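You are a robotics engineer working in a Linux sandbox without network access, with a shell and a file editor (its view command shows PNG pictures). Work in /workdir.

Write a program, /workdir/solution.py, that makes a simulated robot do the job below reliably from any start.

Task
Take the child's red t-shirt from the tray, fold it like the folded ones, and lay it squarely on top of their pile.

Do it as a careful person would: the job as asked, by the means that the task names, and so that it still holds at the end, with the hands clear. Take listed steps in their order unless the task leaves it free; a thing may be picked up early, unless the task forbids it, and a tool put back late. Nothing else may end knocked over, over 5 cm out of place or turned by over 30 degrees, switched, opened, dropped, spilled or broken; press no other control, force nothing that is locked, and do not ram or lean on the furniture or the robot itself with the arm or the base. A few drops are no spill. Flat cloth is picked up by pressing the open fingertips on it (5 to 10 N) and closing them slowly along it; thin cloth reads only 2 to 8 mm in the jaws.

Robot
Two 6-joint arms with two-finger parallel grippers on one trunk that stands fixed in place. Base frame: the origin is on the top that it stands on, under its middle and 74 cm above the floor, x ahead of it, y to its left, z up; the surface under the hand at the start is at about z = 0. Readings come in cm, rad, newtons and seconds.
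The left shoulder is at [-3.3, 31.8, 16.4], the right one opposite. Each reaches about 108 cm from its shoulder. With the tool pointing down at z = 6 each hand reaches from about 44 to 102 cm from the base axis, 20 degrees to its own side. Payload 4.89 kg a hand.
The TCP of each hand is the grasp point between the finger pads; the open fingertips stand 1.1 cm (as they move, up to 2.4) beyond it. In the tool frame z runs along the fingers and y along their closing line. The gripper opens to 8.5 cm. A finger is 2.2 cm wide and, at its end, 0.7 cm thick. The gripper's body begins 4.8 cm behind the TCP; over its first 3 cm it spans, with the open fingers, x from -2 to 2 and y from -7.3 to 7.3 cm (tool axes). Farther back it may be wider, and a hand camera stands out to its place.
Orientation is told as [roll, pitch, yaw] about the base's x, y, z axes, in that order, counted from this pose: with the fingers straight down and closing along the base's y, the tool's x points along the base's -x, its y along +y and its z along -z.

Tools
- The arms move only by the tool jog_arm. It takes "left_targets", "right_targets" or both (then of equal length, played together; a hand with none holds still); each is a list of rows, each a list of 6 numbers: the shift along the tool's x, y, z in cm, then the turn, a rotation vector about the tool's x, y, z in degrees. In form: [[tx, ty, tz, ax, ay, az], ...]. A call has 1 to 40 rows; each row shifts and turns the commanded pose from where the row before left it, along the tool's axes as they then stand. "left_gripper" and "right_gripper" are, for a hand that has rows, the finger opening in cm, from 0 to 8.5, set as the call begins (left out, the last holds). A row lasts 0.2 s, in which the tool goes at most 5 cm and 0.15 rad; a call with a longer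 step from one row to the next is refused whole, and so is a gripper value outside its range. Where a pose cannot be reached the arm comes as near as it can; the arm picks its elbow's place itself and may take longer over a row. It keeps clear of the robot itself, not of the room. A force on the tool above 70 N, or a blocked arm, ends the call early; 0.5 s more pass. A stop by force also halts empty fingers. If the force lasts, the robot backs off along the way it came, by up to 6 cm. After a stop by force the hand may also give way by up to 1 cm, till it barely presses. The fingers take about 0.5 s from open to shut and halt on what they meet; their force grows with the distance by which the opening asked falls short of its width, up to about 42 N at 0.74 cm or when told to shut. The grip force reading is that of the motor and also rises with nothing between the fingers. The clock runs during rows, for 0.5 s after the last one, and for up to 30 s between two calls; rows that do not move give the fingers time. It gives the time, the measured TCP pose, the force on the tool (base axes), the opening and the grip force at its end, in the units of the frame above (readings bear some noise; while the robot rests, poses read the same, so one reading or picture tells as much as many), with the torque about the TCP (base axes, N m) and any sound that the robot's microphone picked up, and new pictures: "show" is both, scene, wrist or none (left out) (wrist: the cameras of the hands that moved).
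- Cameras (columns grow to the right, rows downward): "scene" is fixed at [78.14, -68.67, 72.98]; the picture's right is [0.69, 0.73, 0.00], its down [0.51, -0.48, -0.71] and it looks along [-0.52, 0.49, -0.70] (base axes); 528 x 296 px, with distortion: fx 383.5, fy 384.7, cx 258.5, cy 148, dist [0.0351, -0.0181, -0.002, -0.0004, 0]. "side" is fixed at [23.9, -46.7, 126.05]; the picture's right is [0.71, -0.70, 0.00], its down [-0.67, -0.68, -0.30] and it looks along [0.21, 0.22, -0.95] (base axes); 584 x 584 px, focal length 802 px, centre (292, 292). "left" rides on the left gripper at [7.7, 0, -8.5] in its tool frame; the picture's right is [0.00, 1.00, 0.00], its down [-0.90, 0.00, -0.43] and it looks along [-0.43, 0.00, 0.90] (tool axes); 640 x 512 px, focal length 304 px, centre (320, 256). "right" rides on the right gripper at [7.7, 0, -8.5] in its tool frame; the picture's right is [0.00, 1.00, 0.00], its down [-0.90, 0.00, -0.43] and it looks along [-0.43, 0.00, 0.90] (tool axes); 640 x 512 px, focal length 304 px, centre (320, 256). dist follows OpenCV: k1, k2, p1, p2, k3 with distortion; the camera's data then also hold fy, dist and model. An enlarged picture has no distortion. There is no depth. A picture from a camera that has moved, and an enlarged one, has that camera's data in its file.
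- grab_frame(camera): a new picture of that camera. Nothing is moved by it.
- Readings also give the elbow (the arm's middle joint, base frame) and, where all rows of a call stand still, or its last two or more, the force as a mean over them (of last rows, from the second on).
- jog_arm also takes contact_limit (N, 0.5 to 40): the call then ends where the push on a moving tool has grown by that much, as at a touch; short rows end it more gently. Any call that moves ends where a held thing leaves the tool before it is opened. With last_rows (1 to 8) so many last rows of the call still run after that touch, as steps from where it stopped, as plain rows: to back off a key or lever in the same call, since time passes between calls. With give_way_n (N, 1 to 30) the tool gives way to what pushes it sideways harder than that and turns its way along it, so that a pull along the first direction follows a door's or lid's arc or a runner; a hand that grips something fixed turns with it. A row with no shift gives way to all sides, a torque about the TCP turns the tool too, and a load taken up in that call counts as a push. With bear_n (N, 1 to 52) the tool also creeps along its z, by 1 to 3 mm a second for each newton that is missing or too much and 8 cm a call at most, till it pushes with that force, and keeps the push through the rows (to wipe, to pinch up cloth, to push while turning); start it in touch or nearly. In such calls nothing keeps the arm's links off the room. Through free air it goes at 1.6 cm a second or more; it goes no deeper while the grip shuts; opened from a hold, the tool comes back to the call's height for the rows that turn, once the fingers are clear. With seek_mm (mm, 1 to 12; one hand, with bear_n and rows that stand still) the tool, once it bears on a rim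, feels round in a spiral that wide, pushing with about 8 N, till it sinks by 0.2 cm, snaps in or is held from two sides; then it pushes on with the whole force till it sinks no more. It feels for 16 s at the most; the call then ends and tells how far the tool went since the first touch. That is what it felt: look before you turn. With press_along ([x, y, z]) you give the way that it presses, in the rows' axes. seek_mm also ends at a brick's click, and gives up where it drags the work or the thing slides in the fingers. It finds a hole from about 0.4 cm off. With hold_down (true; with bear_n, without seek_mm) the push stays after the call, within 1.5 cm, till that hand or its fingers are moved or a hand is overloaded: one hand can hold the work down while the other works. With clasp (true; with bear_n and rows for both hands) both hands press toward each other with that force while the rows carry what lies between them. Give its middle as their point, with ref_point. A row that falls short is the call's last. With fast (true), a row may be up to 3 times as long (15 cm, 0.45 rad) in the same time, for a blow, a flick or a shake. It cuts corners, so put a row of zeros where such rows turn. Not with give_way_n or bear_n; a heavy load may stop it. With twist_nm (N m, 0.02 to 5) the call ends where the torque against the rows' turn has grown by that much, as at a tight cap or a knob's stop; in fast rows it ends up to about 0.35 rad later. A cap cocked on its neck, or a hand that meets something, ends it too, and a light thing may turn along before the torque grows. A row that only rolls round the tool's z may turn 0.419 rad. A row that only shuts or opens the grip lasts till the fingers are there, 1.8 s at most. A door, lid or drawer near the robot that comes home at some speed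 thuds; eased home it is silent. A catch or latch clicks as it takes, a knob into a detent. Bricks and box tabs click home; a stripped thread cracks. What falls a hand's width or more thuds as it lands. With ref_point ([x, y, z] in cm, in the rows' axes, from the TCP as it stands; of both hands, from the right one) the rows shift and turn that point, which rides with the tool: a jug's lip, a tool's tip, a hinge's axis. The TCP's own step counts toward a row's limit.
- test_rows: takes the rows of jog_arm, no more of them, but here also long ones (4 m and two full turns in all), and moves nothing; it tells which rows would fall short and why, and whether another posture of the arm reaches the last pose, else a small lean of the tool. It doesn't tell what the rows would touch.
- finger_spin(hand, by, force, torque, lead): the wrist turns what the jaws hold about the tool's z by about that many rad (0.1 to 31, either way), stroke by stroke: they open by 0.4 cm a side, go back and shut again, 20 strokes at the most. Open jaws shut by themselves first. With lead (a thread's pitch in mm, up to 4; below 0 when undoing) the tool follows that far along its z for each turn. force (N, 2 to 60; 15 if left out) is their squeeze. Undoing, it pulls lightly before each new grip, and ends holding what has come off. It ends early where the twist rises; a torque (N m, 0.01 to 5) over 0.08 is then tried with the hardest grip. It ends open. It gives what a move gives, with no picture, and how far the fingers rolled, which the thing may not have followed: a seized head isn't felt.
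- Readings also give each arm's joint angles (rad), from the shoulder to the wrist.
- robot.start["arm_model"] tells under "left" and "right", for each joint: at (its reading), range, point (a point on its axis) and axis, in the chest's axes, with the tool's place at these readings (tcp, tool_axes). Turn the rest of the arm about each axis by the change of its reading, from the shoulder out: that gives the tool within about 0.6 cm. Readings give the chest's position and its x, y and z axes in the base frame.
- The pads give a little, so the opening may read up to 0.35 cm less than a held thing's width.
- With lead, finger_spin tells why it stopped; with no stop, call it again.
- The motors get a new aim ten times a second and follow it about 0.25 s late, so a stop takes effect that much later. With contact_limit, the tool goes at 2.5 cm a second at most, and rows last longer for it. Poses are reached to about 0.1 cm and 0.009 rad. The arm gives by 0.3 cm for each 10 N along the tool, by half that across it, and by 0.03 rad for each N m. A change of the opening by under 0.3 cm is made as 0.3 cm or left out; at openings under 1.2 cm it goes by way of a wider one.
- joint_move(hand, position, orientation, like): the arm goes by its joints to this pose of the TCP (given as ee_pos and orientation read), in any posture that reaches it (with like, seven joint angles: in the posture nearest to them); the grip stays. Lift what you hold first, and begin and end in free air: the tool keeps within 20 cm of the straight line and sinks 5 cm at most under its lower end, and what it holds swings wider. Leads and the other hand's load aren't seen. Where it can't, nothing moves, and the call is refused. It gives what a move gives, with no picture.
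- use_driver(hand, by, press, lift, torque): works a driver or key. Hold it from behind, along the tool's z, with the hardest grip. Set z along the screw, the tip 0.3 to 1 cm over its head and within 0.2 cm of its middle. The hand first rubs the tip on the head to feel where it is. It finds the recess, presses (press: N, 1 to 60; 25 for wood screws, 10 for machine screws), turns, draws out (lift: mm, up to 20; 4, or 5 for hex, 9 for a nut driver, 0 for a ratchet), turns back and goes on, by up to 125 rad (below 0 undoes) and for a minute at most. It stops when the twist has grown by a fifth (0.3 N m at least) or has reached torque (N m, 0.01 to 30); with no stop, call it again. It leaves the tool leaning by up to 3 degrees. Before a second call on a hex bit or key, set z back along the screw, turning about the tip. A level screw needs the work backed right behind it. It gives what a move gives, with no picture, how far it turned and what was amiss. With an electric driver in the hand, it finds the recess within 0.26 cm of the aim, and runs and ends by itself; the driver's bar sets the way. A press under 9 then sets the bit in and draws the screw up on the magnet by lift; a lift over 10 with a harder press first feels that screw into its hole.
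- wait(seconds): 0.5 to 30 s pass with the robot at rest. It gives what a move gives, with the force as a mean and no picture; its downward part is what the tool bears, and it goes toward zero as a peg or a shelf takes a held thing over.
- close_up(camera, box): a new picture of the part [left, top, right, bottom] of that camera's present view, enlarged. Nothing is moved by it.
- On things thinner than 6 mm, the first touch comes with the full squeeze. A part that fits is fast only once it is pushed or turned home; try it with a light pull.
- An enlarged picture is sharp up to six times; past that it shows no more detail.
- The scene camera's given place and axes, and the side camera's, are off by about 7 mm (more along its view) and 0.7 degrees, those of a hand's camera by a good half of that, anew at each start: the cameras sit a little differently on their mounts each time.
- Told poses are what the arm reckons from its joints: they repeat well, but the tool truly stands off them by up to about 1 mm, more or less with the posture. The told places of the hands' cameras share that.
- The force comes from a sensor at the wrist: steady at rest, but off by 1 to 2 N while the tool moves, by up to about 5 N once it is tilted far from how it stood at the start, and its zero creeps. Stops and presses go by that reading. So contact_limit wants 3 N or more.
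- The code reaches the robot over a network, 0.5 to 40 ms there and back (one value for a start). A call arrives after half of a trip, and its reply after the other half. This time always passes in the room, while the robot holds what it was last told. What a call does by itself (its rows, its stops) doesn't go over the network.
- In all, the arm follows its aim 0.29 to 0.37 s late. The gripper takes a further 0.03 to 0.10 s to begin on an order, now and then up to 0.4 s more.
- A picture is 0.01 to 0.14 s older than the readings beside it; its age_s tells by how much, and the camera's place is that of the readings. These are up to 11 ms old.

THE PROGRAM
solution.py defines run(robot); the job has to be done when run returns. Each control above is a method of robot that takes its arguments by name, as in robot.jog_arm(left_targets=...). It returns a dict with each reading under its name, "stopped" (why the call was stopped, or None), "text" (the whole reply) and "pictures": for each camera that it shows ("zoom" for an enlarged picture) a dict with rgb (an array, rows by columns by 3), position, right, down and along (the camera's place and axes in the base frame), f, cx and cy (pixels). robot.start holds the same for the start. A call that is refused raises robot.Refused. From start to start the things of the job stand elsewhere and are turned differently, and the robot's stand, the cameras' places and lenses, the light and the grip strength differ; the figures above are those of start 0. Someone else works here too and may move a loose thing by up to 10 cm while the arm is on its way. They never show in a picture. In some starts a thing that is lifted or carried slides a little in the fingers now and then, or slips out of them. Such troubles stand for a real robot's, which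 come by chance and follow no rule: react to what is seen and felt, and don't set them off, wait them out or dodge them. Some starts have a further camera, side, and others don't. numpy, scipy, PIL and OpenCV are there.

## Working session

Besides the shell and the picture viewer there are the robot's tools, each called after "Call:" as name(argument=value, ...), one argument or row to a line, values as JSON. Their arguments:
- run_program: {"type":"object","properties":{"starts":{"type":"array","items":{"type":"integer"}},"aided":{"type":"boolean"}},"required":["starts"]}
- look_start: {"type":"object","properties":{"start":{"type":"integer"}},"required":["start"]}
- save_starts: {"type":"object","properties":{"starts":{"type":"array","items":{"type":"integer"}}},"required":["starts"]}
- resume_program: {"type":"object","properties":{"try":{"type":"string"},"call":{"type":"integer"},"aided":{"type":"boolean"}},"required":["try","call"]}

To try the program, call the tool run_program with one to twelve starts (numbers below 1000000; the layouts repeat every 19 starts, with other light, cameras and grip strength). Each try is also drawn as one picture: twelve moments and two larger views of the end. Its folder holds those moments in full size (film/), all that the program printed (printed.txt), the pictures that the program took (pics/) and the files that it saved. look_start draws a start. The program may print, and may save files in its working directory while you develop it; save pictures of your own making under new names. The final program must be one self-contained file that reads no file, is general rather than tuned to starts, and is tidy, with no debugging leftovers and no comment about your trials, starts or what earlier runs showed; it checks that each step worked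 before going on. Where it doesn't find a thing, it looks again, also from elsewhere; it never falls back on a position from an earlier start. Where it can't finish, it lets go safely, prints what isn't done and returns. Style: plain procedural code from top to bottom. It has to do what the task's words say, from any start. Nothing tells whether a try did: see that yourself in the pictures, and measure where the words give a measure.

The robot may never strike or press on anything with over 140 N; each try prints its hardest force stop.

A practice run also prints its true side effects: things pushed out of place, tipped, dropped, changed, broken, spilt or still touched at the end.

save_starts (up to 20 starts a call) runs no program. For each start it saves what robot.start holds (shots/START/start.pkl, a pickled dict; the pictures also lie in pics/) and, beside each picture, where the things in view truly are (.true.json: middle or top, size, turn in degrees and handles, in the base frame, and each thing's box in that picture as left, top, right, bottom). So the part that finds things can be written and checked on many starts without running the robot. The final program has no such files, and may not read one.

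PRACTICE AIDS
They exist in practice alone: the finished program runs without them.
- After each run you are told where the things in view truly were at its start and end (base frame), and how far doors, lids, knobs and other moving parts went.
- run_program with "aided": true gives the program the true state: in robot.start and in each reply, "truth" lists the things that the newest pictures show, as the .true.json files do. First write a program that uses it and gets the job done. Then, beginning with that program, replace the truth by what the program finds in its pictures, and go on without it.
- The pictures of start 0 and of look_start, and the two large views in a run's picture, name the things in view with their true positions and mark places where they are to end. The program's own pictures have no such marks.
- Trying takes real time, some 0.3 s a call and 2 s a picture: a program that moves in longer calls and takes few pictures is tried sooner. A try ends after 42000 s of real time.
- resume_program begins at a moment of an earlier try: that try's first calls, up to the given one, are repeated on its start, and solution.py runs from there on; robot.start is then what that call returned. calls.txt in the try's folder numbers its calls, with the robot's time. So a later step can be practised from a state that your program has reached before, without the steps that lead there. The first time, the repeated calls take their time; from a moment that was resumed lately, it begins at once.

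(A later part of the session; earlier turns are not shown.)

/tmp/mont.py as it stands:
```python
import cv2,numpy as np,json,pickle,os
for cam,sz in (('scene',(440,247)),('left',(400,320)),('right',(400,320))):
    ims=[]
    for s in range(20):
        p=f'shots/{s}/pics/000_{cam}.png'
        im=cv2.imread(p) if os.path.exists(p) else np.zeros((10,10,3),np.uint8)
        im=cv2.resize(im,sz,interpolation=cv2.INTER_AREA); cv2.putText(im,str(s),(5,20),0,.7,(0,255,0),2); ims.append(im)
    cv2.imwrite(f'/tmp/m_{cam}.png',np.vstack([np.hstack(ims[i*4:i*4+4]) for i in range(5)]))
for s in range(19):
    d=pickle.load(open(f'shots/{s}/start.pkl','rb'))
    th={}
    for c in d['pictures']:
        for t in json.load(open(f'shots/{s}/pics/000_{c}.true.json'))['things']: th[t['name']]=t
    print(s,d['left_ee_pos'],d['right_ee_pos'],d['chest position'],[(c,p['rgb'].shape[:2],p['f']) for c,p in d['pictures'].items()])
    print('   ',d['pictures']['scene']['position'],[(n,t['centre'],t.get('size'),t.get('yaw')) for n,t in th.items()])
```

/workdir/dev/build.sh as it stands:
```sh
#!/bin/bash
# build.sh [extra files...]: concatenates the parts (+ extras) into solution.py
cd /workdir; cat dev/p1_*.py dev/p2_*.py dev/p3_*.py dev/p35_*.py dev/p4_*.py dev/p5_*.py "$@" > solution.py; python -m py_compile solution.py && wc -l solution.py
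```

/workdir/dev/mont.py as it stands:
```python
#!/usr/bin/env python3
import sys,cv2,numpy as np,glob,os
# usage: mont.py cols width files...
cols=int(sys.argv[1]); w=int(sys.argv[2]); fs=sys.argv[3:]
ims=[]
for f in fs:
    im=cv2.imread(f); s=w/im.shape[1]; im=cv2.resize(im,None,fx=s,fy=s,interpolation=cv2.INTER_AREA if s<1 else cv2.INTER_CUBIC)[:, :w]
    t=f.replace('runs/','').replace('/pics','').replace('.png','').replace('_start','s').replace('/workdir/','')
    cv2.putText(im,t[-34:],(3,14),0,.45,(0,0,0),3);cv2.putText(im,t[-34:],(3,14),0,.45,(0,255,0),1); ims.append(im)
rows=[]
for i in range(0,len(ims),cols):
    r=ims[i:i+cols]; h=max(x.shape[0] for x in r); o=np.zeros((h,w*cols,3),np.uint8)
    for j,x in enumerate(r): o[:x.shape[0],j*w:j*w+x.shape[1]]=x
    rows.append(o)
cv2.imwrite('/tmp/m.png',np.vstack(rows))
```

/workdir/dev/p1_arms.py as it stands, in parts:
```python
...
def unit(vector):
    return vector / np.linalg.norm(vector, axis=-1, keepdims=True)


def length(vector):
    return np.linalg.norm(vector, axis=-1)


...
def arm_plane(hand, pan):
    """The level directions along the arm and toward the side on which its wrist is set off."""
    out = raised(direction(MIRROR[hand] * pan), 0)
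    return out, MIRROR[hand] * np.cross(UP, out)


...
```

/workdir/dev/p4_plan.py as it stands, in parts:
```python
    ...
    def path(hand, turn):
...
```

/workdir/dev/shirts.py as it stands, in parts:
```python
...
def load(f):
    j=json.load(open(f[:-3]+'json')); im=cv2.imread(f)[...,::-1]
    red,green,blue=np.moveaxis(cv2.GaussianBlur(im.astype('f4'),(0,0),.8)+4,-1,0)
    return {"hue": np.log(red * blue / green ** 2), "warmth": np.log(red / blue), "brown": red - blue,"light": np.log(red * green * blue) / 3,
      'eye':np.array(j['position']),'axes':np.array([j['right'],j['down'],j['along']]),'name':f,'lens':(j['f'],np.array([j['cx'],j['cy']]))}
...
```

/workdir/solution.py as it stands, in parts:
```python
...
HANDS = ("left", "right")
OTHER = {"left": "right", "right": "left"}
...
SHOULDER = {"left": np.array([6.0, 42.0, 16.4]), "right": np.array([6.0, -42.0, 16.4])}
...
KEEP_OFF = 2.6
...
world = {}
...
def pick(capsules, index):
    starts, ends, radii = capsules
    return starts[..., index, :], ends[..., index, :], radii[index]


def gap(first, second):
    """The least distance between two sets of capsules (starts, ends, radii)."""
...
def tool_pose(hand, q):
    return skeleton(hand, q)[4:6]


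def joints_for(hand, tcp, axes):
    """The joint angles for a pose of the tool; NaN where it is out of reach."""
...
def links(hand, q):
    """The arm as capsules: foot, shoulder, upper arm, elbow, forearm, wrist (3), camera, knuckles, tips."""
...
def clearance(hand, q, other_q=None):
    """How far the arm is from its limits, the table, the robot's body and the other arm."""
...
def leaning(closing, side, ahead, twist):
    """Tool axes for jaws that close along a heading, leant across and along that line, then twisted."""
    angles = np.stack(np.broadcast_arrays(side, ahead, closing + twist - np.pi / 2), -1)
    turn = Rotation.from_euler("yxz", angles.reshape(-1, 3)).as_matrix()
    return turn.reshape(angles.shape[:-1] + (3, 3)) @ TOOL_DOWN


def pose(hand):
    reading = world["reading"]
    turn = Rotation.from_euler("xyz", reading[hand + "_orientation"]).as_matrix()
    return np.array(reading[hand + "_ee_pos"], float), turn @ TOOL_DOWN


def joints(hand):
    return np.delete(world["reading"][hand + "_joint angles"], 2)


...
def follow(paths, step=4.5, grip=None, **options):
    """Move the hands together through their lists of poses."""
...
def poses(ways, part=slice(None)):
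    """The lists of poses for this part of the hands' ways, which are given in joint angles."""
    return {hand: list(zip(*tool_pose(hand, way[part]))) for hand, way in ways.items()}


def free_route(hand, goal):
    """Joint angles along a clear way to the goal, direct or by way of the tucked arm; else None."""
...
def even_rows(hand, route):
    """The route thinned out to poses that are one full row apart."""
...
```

Call:
run_program(
  starts=[399,401,404,405,408,414],
)

```text
start 399: the program crashed; ended at 25 s after 9 calls; force stops 0; side effects: none; picture: runs/016_start399/film.png
truly, at the start (base frame, cm): small red t-shirt middle [54.9, -38.4, 3.9], its own corners (two of the hem, then the upper outer ends) [[59.6, -38.5, 0.7], [55.6, -37.2, 0.5], [51.5, -30.5, 0.5], [55.4, -48.7, 0.5]], the middle of its top edge [49.5, -38.9, 1.1], 20% lying open; wash tray middle [54.5, -38.9, 1.6], turned 81.0 degrees
truly, at the end (base frame, cm): small red t-shirt middle [54.9, -38.4, 3.9], its own corners (two of the hem, then the upper outer ends) [[59.6, -38.5, 0.7], [55.6, -37.2, 0.5], [51.5, -30.5, 0.5], [55.4, -48.7, 0.5]], the middle of its top edge [49.5, -38.9, 1.1], 20% lying open; wash tray middle [54.5, -38.9, 1.6], turned 81.0 degrees
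Traceback (most recent call last):
  File "solution.py", line 1209, in run
    shirt, body = spread_shirt(shirt)
                  ~~~~~~~~~~~~^^^^^^^
  File "solution.py", line 1103, in spread_shirt
    shirt, site = make_pass(shirt, *move)
                  ~~~~~~~~~^^^^^^^^^^^^^^
  File "solution.py", line 1080, in make_pass
    if not pinch(ways, shirt, 4):
           ~~~~~^^^^^^^^^^^^^^^^
  File "solution.py", line 1022, in pinch
    travel(hand, starts[hand])
    ~~~~~~^^^^^^^^^^^^^^^^^^^^
  File "solution.py", line 313, in travel
    follow(poses({hand: even_rows(hand, route)}), grip=WIDE_OPEN)
    ~~~~~~^^^^^^^^^^^^^^^^^^^^^^^^^^^^^^^^^^^^^^^^^^^^^^^^^^^^^^^
  File "solution.py", line 263, in follow
    raise Setback(f"the {hand} hand did not get where it was to go ({stopped or 'out of reach'})")
<run_path>.Setback: the left hand did not get where it was to go (out of reach)

start 401: the program crashed; ended at 108 s after 32 calls; force stops 0; side effects: none; picture: runs/016_start401/film.png
truly, at the start (base frame, cm): small red t-shirt middle [35.9, -2.0, 3.9], its own corners (two of the hem, then the upper outer ends) [[39.2, 1.2, 0.7], [35.5, -0.7, 0.5], [27.9, 1.0, 0.5], [43.6, -9.0, 0.5]], the middle of its top edge [32.4, -6.4, 1.1], 21% lying open; wash tray middle [36.0, -2.8, 1.6], turned 127.0 degrees
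truly, at the end (base frame, cm): small red t-shirt middle [-33.4, 18.9, 1.3], its own corners (two of the hem, then the upper outer ends) [[-18.3, 23.6, 0.2], [-44.7, 30.3, 0.2], [-52.9, 18.9, 2.1], [-12.6, 8.6, 0.1]], the middle of its top edge [-32.3, 20.3, 1.3], 43% lying open; folded t-shirt middle [-17.6, 49.4, 3.9], turned 134.0 degrees; folded t-shirt middle [-18.2, 50.2, 1.8], turned 131.0 degrees; linen board middle [-17.8, 49.8, 0.4], turned 133.0 degrees
Traceback (most recent call last):
  File "solution.py", line 1209, in run
    shirt, body = spread_shirt(shirt)
                  ~~~~~~~~~~~~^^^^^^^
  File "solution.py", line 1103, in spread_shirt
    shirt, site = make_pass(shirt, *move)
                  ~~~~~~~~~^^^^^^^^^^^^^^
  File "solution.py", line 1080, in make_pass
    if not pinch(ways, shirt, 4):
           ~~~~~^^^^^^^^^^^^^^^^
  File "solution.py", line 1022, in pinch
    travel(hand, starts[hand])
    ~~~~~~^^^^^^^^^^^^^^^^^^^^
  File "solution.py", line 313, in travel
    follow(poses({hand: even_rows(hand, route)}), grip=WIDE_OPEN)
    ~~~~~~^^^^^^^^^^^^^^^^^^^^^^^^^^^^^^^^^^^^^^^^^^^^^^^^^^^^^^^
  File "solution.py", line 263, in follow
    raise Setback(f"the {hand} hand did not get where it was to go ({stopped or 'out of reach'})")
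<run_path>.Setback: the left hand did not get where it was to go (out of reach)

start 404: the program crashed; ended at 45 s after 9 calls; force stops 0; side effects: none; picture: runs/016_start404/film.png
truly, at the start (base frame, cm): small red t-shirt middle [66.8, -28.7, 3.9], its own corners (two of the hem, then the upper outer ends) [[69.9, -25.3, 0.7], [66.4, -27.4, 0.5], [58.6, -26.2, 0.5], [74.9, -35.2, 0.5]], the middle of its top edge [63.7, -33.2, 1.1], 21% lying open; folded t-shirt middle [21.0, 15.4, 3.9], turned 155.0 degrees; folded t-shirt middle [20.4, 15.7, 1.8], turned 153.0 degrees; linen board middle [20.6, 15.7, 0.4], turned 154.0 degrees
truly, at the end (base frame, cm): small red t-shirt middle [66.8, -28.7, 3.9], its own corners (two of the hem, then the upper outer ends) [[69.9, -25.3, 0.7], [66.4, -27.4, 0.5], [58.6, -26.2, 0.5], [74.9, -35.2, 0.5]], the middle of its top edge [63.7, -33.2, 1.1], 21% lying open; wash tray middle [66.9, -29.4, 1.6], turned 130.0 degrees
Traceback (most recent call last):
  File "solution.py", line 1209, in run
    shirt, body = spread_shirt(shirt)
                  ~~~~~~~~~~~~^^^^^^^
  File "solution.py", line 1103, in spread_shirt
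    shirt, site = make_pass(shirt, *move)
                  ~~~~~~~~~^^^^^^^^^^^^^^
  File "solution.py", line 1080, in make_pass
    if not pinch(ways, shirt, 4):
           ~~~~~^^^^^^^^^^^^^^^^
  File "solution.py", line 1022, in pinch
    travel(hand, starts[hand])
    ~~~~~~^^^^^^^^^^^^^^^^^^^^
  File "solution.py", line 313, in travel
    follow(poses({hand: even_rows(hand, route)}), grip=WIDE_OPEN)
    ~~~~~~^^^^^^^^^^^^^^^^^^^^^^^^^^^^^^^^^^^^^^^^^^^^^^^^^^^^^^^
  File "solution.py", line 263, in follow
    raise Setback(f"the {hand} hand did not get where it was to go ({stopped or 'out of reach'})")
<run_path>.Setback: the left hand did not get where it was to go (out of reach)

start 405: the program crashed; ended at 97 s after 32 calls; force stops 0; side effects: none; picture: runs/016_start405/film.png
truly, at the start (base frame, cm): small red t-shirt middle [35.6, -1.0, 3.9], its own corners (two of the hem, then the upper outer ends) [[38.4, 2.6, 0.7], [35.0, 0.2, 0.5], [27.2, 0.9, 0.5], [44.1, -6.9, 0.5]], the middle of its top edge [32.7, -5.8, 1.1], 20% lying open
truly, at the end (base frame, cm): small red t-shirt middle [-33.2, 19.4, 1.5], its own corners (two of the hem, then the upper outer ends) [[-18.9, 24.2, 0.2], [-43.6, 30.2, 0.2], [-52.2, 20.6, 2.0], [-13.8, 7.8, 0.1]], the middle of its top edge [-32.4, 18.1, 0.6], 39% lying open; folded t-shirt middle [-21.8, 46.9, 3.9], turned 114.0 degrees; folded t-shirt middle [-21.7, 47.5, 1.8], turned 111.0 degrees; linen board middle [-21.9, 47.4, 0.4], turned 113.0 degrees
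Traceback (most recent call last):
  File "solution.py", line 1209, in run
    shirt, body = spread_shirt(shirt)
                  ~~~~~~~~~~~~^^^^^^^
  File "solution.py", line 1103, in spread_shirt
    shirt, site = make_pass(shirt, *move)
                  ~~~~~~~~~^^^^^^^^^^^^^^
  File "solution.py", line 1080, in make_pass
    if not pinch(ways, shirt, 4):
           ~~~~~^^^^^^^^^^^^^^^^
  File "solution.py", line 1022, in pinch
    travel(hand, starts[hand])
    ~~~~~~^^^^^^^^^^^^^^^^^^^^
  File "solution.py", line 313, in travel
    follow(poses({hand: even_rows(hand, route)}), grip=WIDE_OPEN)
    ~~~~~~^^^^^^^^^^^^^^^^^^^^^^^^^^^^^^^^^^^^^^^^^^^^^^^^^^^^^^^
  File "solution.py", line 263, in follow
    raise Setback(f"the {hand} hand did not get where it was to go ({stopped or 'out of reach'})")
<run_path>.Setback: the left hand did not get where it was to go (out of reach)

start 408: the program crashed; ended at 47 s after 9 calls; force stops 0; side effects: none; picture: runs/016_start408/film.png
truly, at the start (base frame, cm): small red t-shirt middle [50.2, -37.6, 3.9], its own corners (two of the hem, then the upper outer ends) [[54.7, -36.5, 0.7], [50.5, -36.3, 0.5], [44.7, -31.0, 0.5], [53.4, -47.5, 0.5]], the middle of its top edge [45.0, -39.7, 1.1], 20% lying open; wash tray middle [49.9, -38.3, 1.6], turned 97.0 degrees
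truly, at the end (base frame, cm): small red t-shirt middle [50.2, -37.6, 3.9], its own corners (two of the hem, then the upper outer ends) [[54.7, -36.5, 0.7], [50.5, -36.3, 0.5], [44.7, -31.0, 0.5], [53.4, -47.5, 0.5]], the middle of its top edge [45.0, -39.7, 1.1], 20% lying open; wash tray middle [49.9, -38.3, 1.6], turned 97.0 degrees
Traceback (most recent call last):
  File "solution.py", line 1209, in run
    shirt, body = spread_shirt(shirt)
                  ~~~~~~~~~~~~^^^^^^^
  File "solution.py", line 1103, in spread_shirt
    shirt, site = make_pass(shirt, *move)
                  ~~~~~~~~~^^^^^^^^^^^^^^
  File "solution.py", line 1080, in make_pass
    if not pinch(ways, shirt, 4):
           ~~~~~^^^^^^^^^^^^^^^^
  File "solution.py", line 1022, in pinch
    travel(hand, starts[hand])
    ~~~~~~^^^^^^^^^^^^^^^^^^^^
  File "solution.py", line 313, in travel
    follow(poses({hand: even_rows(hand, route)}), grip=WIDE_OPEN)
    ~~~~~~^^^^^^^^^^^^^^^^^^^^^^^^^^^^^^^^^^^^^^^^^^^^^^^^^^^^^^^
  File "solution.py", line 263, in follow
    raise Setback(f"the {hand} hand did not get where it was to go ({stopped or 'out of reach'})")
<run_path>.Setback: the left hand did not get where it was to go (out of reach)

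start 414: the program crashed; ended at 242 s after 76 calls; force stops 0; side effects: none; picture: runs/016_start414/film.png
truly, at the start (base frame, cm): small red t-shirt middle [36.0, -50.9, 3.9], its own corners (two of the hem, then the upper outer ends) [[40.5, -52.1, 0.7], [36.9, -49.9, 0.5], [34.6, -42.4, 0.5], [33.9, -61.0, 0.5]], the middle of its top edge [30.5, -50.1, 1.1], 20% lying open; folded t-shirt middle [36.7, 18.6, 3.9], turned 60.0 degrees; folded t-shirt middle [37.4, 18.8, 1.8], turned 58.0 degrees; linen board middle [37.0, 18.9, 0.4], turned 59.0 degrees; wash tray middle [35.4, -51.3, 1.6], turned 67.0 degrees
truly, at the end (base frame, cm): small red t-shirt middle [29.9, -12.2, 0.7], its own corners (two of the hem, then the upper outer ends) [[9.3, -22.2, 2.7], [16.0, 6.5, 1.0], [46.8, 5.0, 1.1], [33.2, -29.5, 0.1]], the middle of its top edge [48.3, -17.7, 0.4], 79% lying open; folded t-shirt middle [36.0, 17.4, 3.9], turned 57.0 degrees; folded t-shirt middle [37.2, 16.9, 1.8], turned 58.0 degrees; linen board middle [36.9, 17.1, 0.4], turned 59.0 degrees; wash tray middle [35.4, -51.3, 1.6], turned 67.0 degrees
The pinch missed the cloth.
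Traceback (most recent call last):
  File "solution.py", line 1209, in run
    shirt, body = spread_shirt(shirt)
                  ~~~~~~~~~~~~^^^^^^^
  File "solution.py", line 1103, in spread_shirt
    shirt, site = make_pass(shirt, *move)
                  ~~~~~~~~~^^^^^^^^^^^^^^
  File "solution.py", line 1080, in make_pass
    if not pinch(ways, shirt, 4):
           ~~~~~^^^^^^^^^^^^^^^^
  File "solution.py", line 1028, in pinch
    follow(poses(ways, slice(1, PINCH)), 4.2, grip)
    ~~~~~~^^^^^^^^^^^^^^^^^^^^^^^^^^^^^^^^^^^^^^^^^
  File "solution.py", line 263, in follow
    raise Setback(f"the {hand} hand did not get where it was to go ({stopped or 'out of reach'})")
<run_path>.Setback: the right hand did not get where it was to go (out of reach)
```

```bash
cd /workdir; for s in 399 401 405 414; do echo == $s; grep -v "option\|folding" runs/016_start$s/log.txt | cut -c1-200; tail -3 runs/016_start$s/calls.txt | cut -c1-300; done; ls runs/016_start399
```

```text
== 399
 17.3   24 pass sleeves 0 [[50.5, -29.0], [59.2, -46.9]] sleeves 1 [48. 14.] 75
7 17.3 s jog_arm
8 17.3 s grab_frame
9 24.9 s jog_arm
== 401
 31.2   85 pass sleeves 0 [[26.0, 2.0], [45.2, -4.6]] relay -1 [-34.  16.] -105
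 66.7  112    hover left [0.4 0.6 0.8]
 75.7  227    pinch [('left', 0.41, [26.0, 1.9, 3.0], 0), ('right', 0.44, [45.3, -4.6, 3.1], 0)]
 75.7  227    apart 20.4 -0.1
 78.1  270    apart 23.9 0.2
 79.7  295    apart 27.4 0.5
 81.4  318    apart 30.9 0.1
 82.8  336    apart 34.4 0.3
 84.3  354    apart 37.9 0.4
 86.7  385    apart 41.4 0.5
 95.8  484 pass sleeves 0 [[-13.3, 9.0], [-54.3, 20.1]] sleeves 1 [-18.   2.] -45
30 95.8 s jog_arm
31 95.8 s grab_frame
32 108.5 s jog_arm
== 405
 31.3   80 pass sleeves 0 [[25.7, 0.9], [44.9, -2.8]] relay -1 [-34.  16.] -105
 62.9  105    hover left [0.2 0.5 1.1]
 72.2  216    pinch [('left', 0.35, [25.8, 0.9, 3.1], 0), ('right', 0.4, [45.0, -2.7, 3.0], 0)]
 72.2  216    apart 19.6 -0.9
 74.7  261    apart 23.1 -0.3
 76.3  287    apart 26.6 -0.0
 78.0  312    apart 30.1 -0.2
 79.3  328    apart 33.6 0.1
 80.8  351    apart 37.1 -0.1
 82.7  382    apart 40.6 0.3
 92.6  494 pass sleeves 0 [[-13.3, 10.0], [-54.2, 21.9]] sleeves 1 [-20.   0.] -35
30 92.6 s jog_arm
31 92.6 s grab_frame
32 97.4 s jog_arm
== 414
 16.4   77 pass sleeves 0 [[34.7, -41.2], [38.7, -61.4]] sleeves 1 [ 56. -14.] 0
 52.2  103    hover left [ 0.9  7.1 10.2]
 52.2  104    hover right [1.  1.4 2. ]
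 64.9  277    pinch [('left', 0.45, [34.7, -41.2, 3.1], 0), ('right', 0.51, [38.6, -61.4, 3.1], 0)]
 64.9  277    apart 20.6 0.6
 67.3  328    apart 24.1 -0.2
 68.8  355    apart 27.6 0.2
 70.2  380    apart 31.1 0.1
 71.6  397    apart 34.6 0.6
 72.8  412    apart 38.1 0.4
 74.4  431    apart 41.6 0.5
 84.2  527 pass hem 0 [[31.0, -23.2], [33.5, 3.9]] hem 1 [ 56. -14.] 0
112.3  546    hover left [0.8 1.6 1.8]
124.6  648    pinch [('left', 0.19, [33.6, 3.9, 3.2], 0), ('right', 0.45, [31.0, -23.2, 2.7], 0)]
124.6  648    apart 27.2 1.0
136.5  756    flat? [38.1 32.5] [6.8 4.2] [-2.1 -1.3] 1.3 1240.1875
136.5  757    neck [31, 23, 17, 39, 86, 84, 96, 144, 75, 44, 69, 115, 56, 29, 21, 19, 29, 52, 83, 94, 49, 21, 18, 14, 13, 25, 36, 40, 42, 29, 30, 33, 34, 44, 46, 32]
136.5  766 pass hem -1 [[57.0, -2.2], [56.5, -29.8]] hem -1 [16. -8.] 165
149.2  776    hover left [0.3 0.5 0.6]
161.3  899    pinch [('left', 0.58, [57.0, -2.2, 2.8], 0), ('right', 0.48, [56.6, -29.7, 2.8], 0)]
161.3  900    apart 27.6 2.5
176.5 1023 pass sleeves 0 [[31.7, -31.9], [44.6, 4.8]] sleeves 1 [ 56. -14.] 0
191.2 1034    hover left [0.2 0.3 0.3]
198.1 1086    pinch [('left', 0.0, [44.7, 4.9, 6.0], 0), ('right', 0.48, [31.7, -31.9, 2.8], 0)]
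198.1 1086 The pinch missed the cloth.
204.2 1123    flat? [39.2 33. ] [4.6 5.2] [-1.9 -1.6] 1.5 1237.0625
204.2 1124    neck [26, 53, 57, 56, 54, 96, 94, 61, 56, 46, 41, 35, 36, 42, 39, 31, 25, 28, 39, 34, 26, 25, 29, 32, 25, 28, 41, 44, 28, 41, 47, 36, 36, 24, 27, 42]
204.2 1181 pass hem 1 [[10.0, -21.8], [16.5, 4.8]] hem -1 [16. -8.] 165
240.4 1207    hover left [0.5 0.6 0.9]
74 240.4 s jog_arm
75 240.5 s grab_frame
76 241.9 s jog_arm
calls.txt
film
film.png
log.txt
pics
printed.txt
solution.py
state.pkl
```

View /workdir/runs/016_start414/film.png

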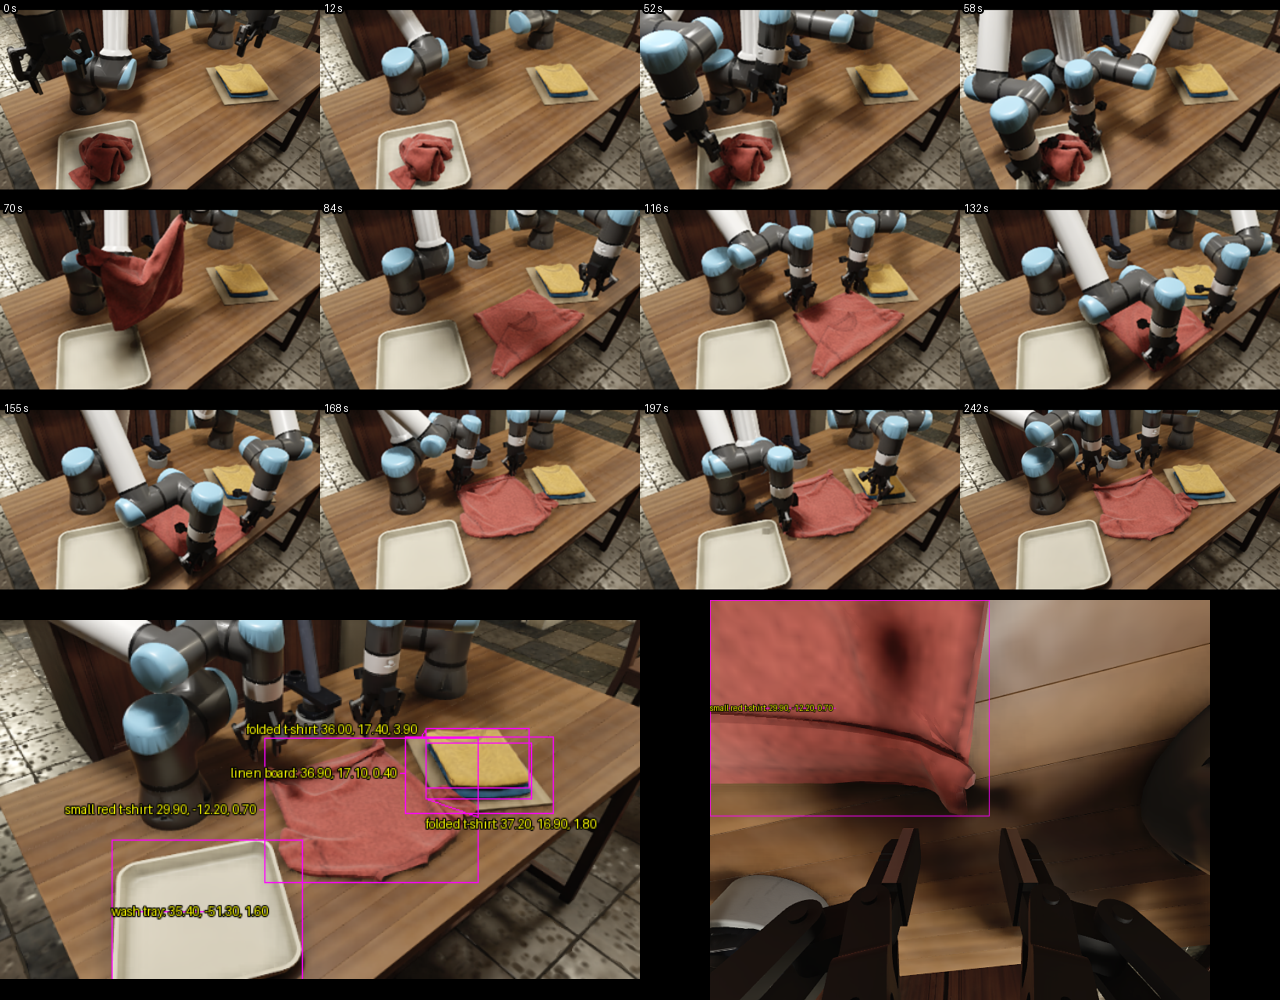

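```bash
cd /workdir && ls runs/016_start399/film runs/016_start401/pics; cat runs/016_start399/calls.txt; python dev/mont.py 3 560 runs/016_start399/film/*11* runs/016_start401/film/*11* runs/016_start404/film/*11* runs/016_start405/film/*11* runs/016_start408/film/*11*  runs/016_start414/film/*11*
```

```text
runs/016_start399/film:
00_0s.png
01_0s.png
02_7s.png
03_7s.png
04_12s.png
05_12s.png
06_17s.png
07_17s.png
08_25s.png
09_25s.png
10_25s.png
11_25s.png

runs/016_start401/pics:
000_left.json
000_left.png
000_right.json
000_right.png
000_scene.json
000_scene.png
000_side.json
000_side.png
003_right.json
003_right.png
006_left.json
006_left.png
009_left.json
009_left.png
012_right.json
012_right.png
014_left.json
014_left.png
017_right.json
017_right.png
022_left.json
022_left.png
042_left.json
042_left.png
1 6.8 s jog_arm
2 6.8 s grab_frame
3 11.9 s jog_arm
4 11.9 s grab_frame
5 14.7 s jog_arm
6 14.7 s grab_frame
7 17.3 s jog_arm
8 17.3 s grab_frame
9 24.9 s jog_arm
```

View /tmp/m.png

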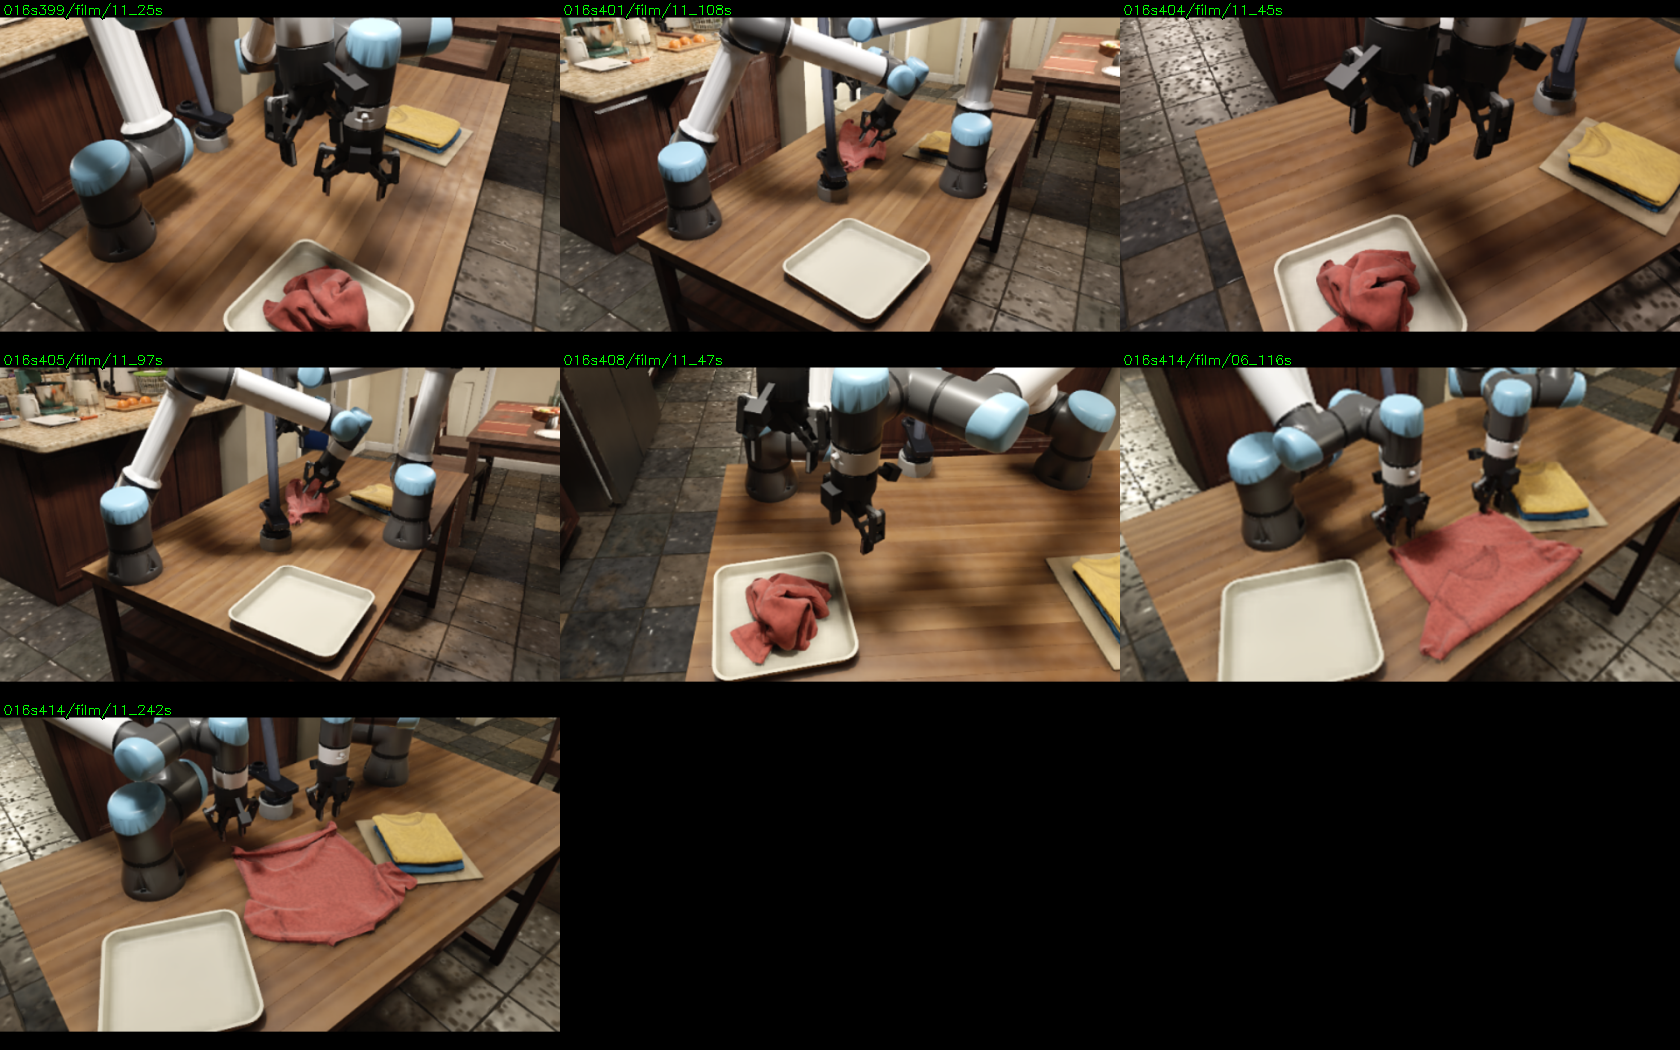

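```bash
cd /workdir && cat > dev/x_probe.py <<'E'


def run(robot):
    import pickle, re, os, time
    world.update(robot=robot, reading=robot.start)
    rng = np.random.default_rng(int(os.getcwd().split('start')[-1])); data = []; t0 = time.time()
    def rand(hand, n, zlo, near=None):
        p = np.c_[rng.uniform(-60, 70, n), rng.uniform(-60, 60, n), rng.uniform(zlo, 48, n)]
        if near is not None: p[:, :2] = near + rng.normal(size=(n, 2)) * 16
        R = leaning(rng.uniform(0, 2 * np.pi, n), rng.normal(size=n) * .3, rng.normal(size=n) * .3, 0)
        q = joints_for(hand, p, R); return q[np.isfinite(q).all(1) & (abs(q[:, 5]) < 2.8)]
    def arm_gap(hand, q, oq): return gap(pick(links(hand, q), slice(2, None)), links(OTHER[hand], oq)) - KEEP_OFF
    for conf in range(14):
        for hand in HANDS:
            for k in range(20):
                q = rand(hand, 300, 22, np.array([(38, 0), (38, 0), (-35, 5)][conf % 3]) if rng.random() < .75 else SHOULDER[hand][:2] * [1, .7])
                q = q[(clearance(hand, q) > 4) & (arm_gap(hand, q, joints(OTHER[hand])) > 12)]
                if not len(q): continue
                r = free_route(hand, q[0])
                if r is None or arm_gap(hand, r, joints(OTHER[hand])).min() < 8: continue
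                try: follow(poses({hand: even_rows(hand, r)}), grip=[8.5, 4, 0][rng.integers(3)])
                except Setback as e: print(e, world["reading"]["text"][:200])
                break
        for hand in HANDS:
            q0, oq = joints(hand), joints(OTHER[hand]); done = 0
            for kind in ('arm', 'self'):
                goals = rand(hand, 3000, 3, pose(OTHER[hand])[0][:2] if kind == 'arm' else SHOULDER[hand][:2] * [1, .6])
                c = arm_gap(hand, goals, oq) if kind == 'arm' else clearance(hand, goals)
                goals = goals[(c < -2) & (c > -8) & (abs(goals - q0).max(1) < 2.6)]; done = 0
                for g in goals[:150]:
                    way = np.linspace(q0, g, 300); a, s = arm_gap(hand, way, oq), clearance(hand, way)
                    c, o = (a, s) if kind == 'arm' else (s, a)
                    i1 = np.argmax(c < -2); i0 = np.argmax(c < (9 if kind == 'arm' else 3.5))
                    if i0 < 2 or o[:i1 + 1].min() < (3.5 if kind == 'arm' else 9): continue
                    idx = np.unique(np.r_[np.linspace(0, i0, 17)[1:], np.linspace(i0, i1, 24)].astype(int))
                    p, R = pose(hand); rows = []
                    for P, Q in zip(*tool_pose(hand, way[idx])):
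                        rows.append(np.r_[R.T @ (P - p), np.degrees(Rotation.from_matrix(R.T @ Q).as_rotvec())].tolist()); p, R = P, Q
                    try: t = robot.test_rows(**{hand + '_targets': rows})['text']
                    except robot.Refused as e: continue
                    data.append(dict(hand=hand, kind=kind, way=way[idx], oq=oq, text=t, open=(world["reading"][hand + "_opening"], world["reading"][OTHER[hand] + "_opening"])))
                    done += 1
                    if done >= (14 if kind == 'arm' else 10): break
        pickle.dump(data, open('probe.pkl', 'wb'))
        if time.time() - t0 > 420: break
    print(len(data))
E
cat dev/p1_*.py dev/x_probe.py > solution.py
```

```text
(no output)
```

Call:
run_program(
  starts=[399,408,414,400],
  aided=true,
)

```text
start 399: the program ran to its end; ended at 147 s after 618 calls; force stops 0; side effects: none; picture: runs/017_start399/film.png
truly, at the start (base frame, cm): small red t-shirt middle [54.9, -38.4, 3.9], its own corners (two of the hem, then the upper outer ends) [[59.6, -38.5, 0.7], [55.6, -37.2, 0.5], [51.5, -30.5, 0.5], [55.4, -48.7, 0.5]], the middle of its top edge [49.5, -38.9, 1.1], 20% lying open; wash tray middle [54.5, -38.9, 1.6], turned 81.0 degrees
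truly, at the end (base frame, cm): small red t-shirt middle [54.9, -38.4, 3.9], its own corners (two of the hem, then the upper outer ends) [[59.6, -38.5, 0.7], [55.6, -37.2, 0.5], [51.5, -30.5, 0.5], [55.4, -48.7, 0.5]], the middle of its top edge [49.5, -38.9, 1.1], 20% lying open
590

start 408: the program ran to its end; ended at 163 s after 619 calls; force stops 0; side effects: none; picture: runs/017_start408/film.png
truly, at the start (base frame, cm): small red t-shirt middle [50.2, -37.6, 3.9], its own corners (two of the hem, then the upper outer ends) [[54.7, -36.5, 0.7], [50.5, -36.3, 0.5], [44.7, -31.0, 0.5], [53.4, -47.5, 0.5]], the middle of its top edge [45.0, -39.7, 1.1], 20% lying open; wash tray middle [49.9, -38.3, 1.6], turned 97.0 degrees
truly, at the end (base frame, cm): small red t-shirt middle [50.2, -37.6, 3.9], its own corners (two of the hem, then the upper outer ends) [[54.7, -36.5, 0.7], [50.5, -36.3, 0.5], [44.7, -31.0, 0.5], [53.4, -47.5, 0.5]], the middle of its top edge [45.0, -39.7, 1.1], 20% lying open; folded t-shirt middle [51.5, 35.0, 3.9], turned 93.0 degrees; folded t-shirt middle [51.4, 35.7, 1.8], turned 91.0 degrees; linen board middle [51.6, 35.5, 0.4], turned 92.0 degrees
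589

start 414: the program ran to its end; ended at 171 s after 639 calls; force stops 0; side effects: none; picture: runs/017_start414/film.png
truly, at the start (base frame, cm): small red t-shirt middle [36.0, -50.9, 3.9], its own corners (two of the hem, then the upper outer ends) [[40.5, -52.1, 0.7], [36.9, -49.9, 0.5], [34.6, -42.4, 0.5], [33.9, -61.0, 0.5]], the middle of its top edge [30.5, -50.1, 1.1], 20% lying open; folded t-shirt middle [36.7, 18.6, 3.9], turned 60.0 degrees; folded t-shirt middle [37.4, 18.8, 1.8], turned 58.0 degrees; linen board middle [37.0, 18.9, 0.4], turned 59.0 degrees; wash tray middle [35.4, -51.3, 1.6], turned 67.0 degrees
truly, at the end (base frame, cm): small red t-shirt middle [36.0, -50.9, 3.9], its own corners (two of the hem, then the upper outer ends) [[40.5, -52.1, 0.7], [36.9, -49.9, 0.5], [34.6, -42.4, 0.5], [33.9, -61.0, 0.5]], the middle of its top edge [30.5, -50.1, 1.1], 20% lying open; folded t-shirt middle [36.7, 18.6, 3.9], turned 60.0 degrees; folded t-shirt middle [37.4, 18.8, 1.8], turned 58.0 degrees; linen board middle [37.0, 18.9, 0.4], turned 59.0 degrees
610

start 400: the program ran to its end; ended at 138 s after 603 calls; force stops 0; side effects: none; picture: runs/017_start400/film.png
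truly, at the start (base frame, cm): small red t-shirt middle [53.7, -37.8, 3.9], its own corners (two of the hem, then the upper outer ends) [[58.3, -37.3, 0.7], [54.2, -36.6, 0.5], [49.2, -30.5, 0.5], [55.5, -48.0, 0.5]], the middle of its top edge [48.3, -39.1, 1.1], 21% lying open; wash tray middle [53.3, -38.4, 1.6], turned 89.0 degrees; folded t-shirt middle [51.8, 26.9, 3.9], turned 94.0 degrees; folded t-shirt middle [51.6, 27.6, 1.8], turned 91.0 degrees; linen board middle [51.9, 27.4, 0.4], turned 92.0 degrees
truly, at the end (base frame, cm): small red t-shirt middle [53.7, -37.8, 3.9], its own corners (two of the hem, then the upper outer ends) [[58.3, -37.3, 0.7], [54.2, -36.6, 0.5], [49.2, -30.5, 0.5], [55.5, -48.0, 0.5]], the middle of its top edge [48.3, -39.1, 1.1], 21% lying open
575
```

```bash
cd /workdir && dev/build.sh && export OMP_NUM_THREADS=1 && cat > /tmp/pr.py <<'E'
import sys,re,collections; sys.path.insert(0,'/workdir/dev')
from data import *
D=[d for f in glob.glob('/workdir/runs/017_*/probe.pkl') for d in pickle.load(open(f,'rb'))]
for d in D:
    m=re.search(r'short: rows? (\d+)',d['text']); d['i']=int(m[1])-1 if m else None
    m=re.search(r'\(row \d+: ([^;]*)',d['text']); d['why']=m[1] if m else None
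def pairs(A,B):
    return np.array([[S.gap(S.pick(A,slice(i,i+1)),S.pick(B,slice(j,j+1))) for j in range(len(B[2]))] for i in range(len(A[2]))])
if __name__=='__main__':
  print(collections.Counter((d['kind'],d['why']) for d in D))
  G=collections.defaultdict(list)
  for d in D:
    if d['i'] is None: G[d['kind'],'none'].append(-9); continue
    h=d['hand']; q=d['way'][d['i']]; A=S.links(h,q)
    if d['kind']=='arm':
        P=pairs(A,S.links(S.OTHER[h],d['oq'])); i,j=np.unravel_index(P.argmin(),P.shape); G['arm',d['why'][-12:],min(i,j).item(),max(i,j).item()].append(P.min())
    else:
        c=S.clearance(h,q); P=pairs(S.pick(A,slice(5,None)),S.pick(A,slice(0,3))); M=pairs(S.pick(A,slice(2,None)),S.MAST)
        if abs(P.min()-2.6-c)<.01: i,j=np.unravel_index(P.argmin(),P.shape); k=('self',int(i+5),int(j))
        elif abs(M.min()-2.6-c)<.01: i,j=np.unravel_index(M.argmin(),M.shape); k=('mast',int(i+2),int(j))
        else: k=('lim',)
        G[('self',d['why'][-12:])+k].append(c+2.6)
  for k in sorted(G,key=str):
    if len(G[k])>3: print(k,len(G[k]),np.percentile(G[k],[0,10,50,90,100]).round(1))
E
python /tmp/pr.py
```

```text
1216 solution.py
Counter({('arm', None): 922, ('self', "the arm would meet the robot's body"): 625, ('self', None): 462, ('arm', 'the arm would meet the other arm'): 322, ('self', 'joint 1 at its end (1 is at the shoulder)'): 33})
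('arm', 'he other arm', 0, 10) 4 [0.4 0.4 0.6 1.  1.1]
('arm', 'he other arm', 1, 10) 5 [1.6 1.9 2.6 3.1 3.2]
('arm', 'he other arm', 3, 7) 6 [1.1 1.1 1.8 2.7 2.8]
('arm', 'he other arm', 3, 8) 4 [0.5 0.8 1.9 3.5 3.9]
('arm', 'he other arm', 4, 7) 11 [0.6 1.2 2.1 2.8 2.9]
('arm', 'he other arm', 5, 10) 11 [0.5 0.5 1.3 1.9 1.9]
('arm', 'he other arm', 5, 5) 19 [0.5 0.5 0.6 1.6 2.2]
('arm', 'he other arm', 5, 6) 10 [0.5 0.5 1.1 1.7 2.2]
('arm', 'he other arm', 5, 7) 49 [0.5 0.5 0.8 1.4 2.9]
('arm', 'he other arm', 5, 8) 9 [0.6 0.6 0.8 1.2 1.5]
('arm', 'he other arm', 5, 9) 32 [0.5 0.5 1.2 2.6 3.5]
('arm', 'he other arm', 6, 10) 11 [0.4 0.5 0.5 1.6 2. ]
('arm', 'he other arm', 6, 7) 26 [0.4 0.6 1.1 1.4 1.6]
('arm', 'he other arm', 6, 9) 27 [0.4 0.5 0.6 1.2 1.7]
('arm', 'he other arm', 7, 10) 12 [0.5 0.5 0.6 1.2 1.8]
('arm', 'he other arm', 7, 7) 26 [0.4 0.5 1.  1.3 1.5]
('arm', 'he other arm', 7, 9) 34 [0.4 0.5 0.6 1.2 2.3]
('arm', 'none') 922 [-9. -9. -9. -9. -9.]
('self', "robot's body", 'mast', 10, 0) 5 [0.5 0.5 0.6 0.9 0.9]
('self', "robot's body", 'mast', 10, 1) 4 [0.4 0.5 0.5 1.1 1.3]
('self', "robot's body", 'mast', 3, 0) 20 [0.5 0.5 0.9 1.9 2.3]
('self', "robot's body", 'mast', 4, 0) 11 [0.5 0.5 2.3 2.8 2.9]
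('self', "robot's body", 'mast', 5, 0) 22 [0.2 0.5 0.9 1.7 2.2]
('self', "robot's body", 'mast', 7, 0) 19 [0.4 0.5 1.1 1.4 1.4]
('self', "robot's body", 'mast', 9, 0) 12 [0.5 0.6 1.  1.5 1.7]
('self', "robot's body", 'self', 10, 0) 54 [0.4 0.5 1.5 2.4 2.9]
('self', "robot's body", 'self', 10, 1) 213 [0.4 0.6 2.3 3.3 4.5]
('self', "robot's body", 'self', 10, 2) 13 [0.5 1.  2.7 3.3 3.4]
('self', "robot's body", 'self', 5, 0) 61 [0.4 0.6 2.  2.2 2.4]
('self', "robot's body", 'self', 8, 0) 5 [1.2 1.5 1.9 2.7 3.2]
('self', "robot's body", 'self', 8, 1) 98 [0.4 1.4 2.2 2.6 2.9]
('self', "robot's body", 'self', 9, 0) 6 [0.6 0.6 1.2 2.4 2.9]
('self', "robot's body", 'self', 9, 1) 75 [0.5 1.5 2.5 4.2 4.6]
('self', 'he shoulder)', 'lim') 33 [0.4 0.5 1.1 1.5 1.7]
('self', 'none') 462 [-9. -9. -9. -9. -9.]
```

```bash
cd /tmp && export OMP_NUM_THREADS=1 && cat > pr2.py <<'E'
from pr import *
R=[]
for d in D:
    if d['kind']!='self' or d['i'] is None or 'body' not in d['why']: continue
    h=d['hand']; q=d['way'][d['i']]; A=S.links(h,q); P=pairs(S.pick(A,slice(5,None)),S.pick(A,slice(0,3))); i,j=np.unravel_index(P.argmin(),P.shape)
    if j==1 and P.min()<S.clearance(h,q)+2.61:
        out,side=S.arm_plane(h,q[0]); tcp,ax=S.tool_pose(h,q); r=tcp-S.SHOULDER[h]
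        step=S.length(tcp-S.tool_pose(h,d['way'][d['i']-1])[0])
        R.append((P.min(),i+5,d['open'][0],r@out,r@side,r[2],*(ax.T@S.unit(S.SHOULDER[h]+side*np.clip(r@side,0,14)-tcp)),step))
R=np.array(R); np.set_printoptions(suppress=True,linewidth=200,precision=1)
for k in(9,10):
  for o in(0,4,8.5):
    m=(R[:,1]==k)&(abs(R[:,2]-o)<1); print(k,o,m.sum(),np.percentile(R[m,0],[10,50,90,100]))
print(R[np.argsort(-R[:,0])[:22]])
E
python pr2.py; python - <<'E'
import sys; sys.path.insert(0,'/tmp')
from t7 import *
st=pickle.load(open('/workdir/runs/016_start414/state.pkl','rb')); v=st['views'][-1]; print(v['hand'],v['q'].round(2),v['other_q'].round(2))
oq=v['other_q']; tcp,ax=S.tool_pose('right',oq); print(tcp.round(1),ax.round(2))
for dz in(0,4,8,12): q=S.joints_for('right',tcp-dz*S.UP,ax); print(dz,q.round(2),S.clearance('right',q).round(1))
E
```

```text
9 0 26 [1.5 2.2 2.6 3.1]
9 4 22 [1.8 2.5 3.1 3.7]
9 8.5 27 [1.3 3.8 4.4 4.6]
10 0 61 [0.5 1.6 2.5 3.2]
10 4 73 [0.7 2.4 3.2 3.6]
10 8.5 79 [1.4 2.6 3.7 4.5]
[[ 4.6  9.   8.5 14.5 12.2 -3.4  0.1  1.   0.   0.4]
 [ 4.5 10.   8.5 13.1  9.3 -3.8  0.8  0.6  0.1  0.6]
 [ 4.5  9.   8.5 14.7 13.7  0.4  0.1  1.   0.   0.7]
 [ 4.4  9.   8.5 15.1 11.3  1.   0.2  1.  -0.   0.6]
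 [ 4.4  9.   8.5 15.4 18.  -3.4 -0.1 -1.  -0.2  0.5]
 [ 4.4  9.   8.5 14.9  9.4 -4.6 -0.5 -0.8 -0.2  0.5]
 [ 4.2  9.   8.5 16.5 14.5  2.1 -0.3 -0.9 -0.3  0.5]
 [ 4.2  9.   8.5 12.9 11.4 -8.9  0.5 -0.9 -0.2  0.4]
 [ 4.2  9.   8.5 14.   9.1  1.5 -0.5  0.9  0.   0.4]
 [ 4.1 10.   8.5 14.  16.2  1.5  0.1 -1.   0.1  0.9]
 [ 4.1  9.   8.5 14.5 19.1 -0.7 -0.3  1.  -0.1  0.4]
 [ 4.   9.   8.5 15.6 12.3 -3.4  0.5  0.8 -0.3  0.3]
 [ 4.  10.   8.5 14.2 11.8 -0.3 -0.1 -1.   0.1  1. ]
 [ 4.  10.   8.5 14.1 13.1 -1.8 -0.   1.   0.1  0.3]
 [ 4.   9.   8.5 13.1  8.4 -3.8  0.6 -0.8  0.   0.4]
 [ 4.  10.   8.5 14.   8.6  1.4  0.3  1.   0.1  0.7]
 [ 3.9  9.   8.5 14.5 13.2  0.8  0.7  0.7 -0.2  0.3]
 [ 3.9 10.   8.5 13.4 17.4 -2.1 -0.2  1.   0.2  0.3]
 [ 3.8 10.   8.5 13.2 16.2  3.7 -0.1  1.   0.3  0.3]
 [ 3.8  9.   8.5 12.2 22.7 -2.8 -0.4  0.9 -0.2  0.4]
 [ 3.8  9.   8.5 14.7 19.2 -0.9  0.4 -0.9 -0.2  0.5]
 [ 3.8 10.   8.5 12.2 17.8  3.8  0.4  0.8  0.4  0.9]]
left [ 0.94 -0.24  2.2   1.97  1.57  0.7 ] [ 0.67 -0.91  2.48  1.57  1.58 -2.24]
[ 10.1 -21.9  18.4] [[ 0.97 -0.23  0.  ]
 [-0.23 -0.97 -0.  ]
 [ 0.    0.   -1.  ]]
0 [ 0.67 -0.91  2.48  1.57  1.58 -2.24] 3.6
4 [ 0.67 -0.9   2.58  1.68  1.58 -2.24] 2.4
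8 [ 0.67 -0.87  2.68  1.81  1.58 -2.24] 1.6
12 [ 0.67 -0.8   2.77  1.98  1.58 -2.24] -0.5
```

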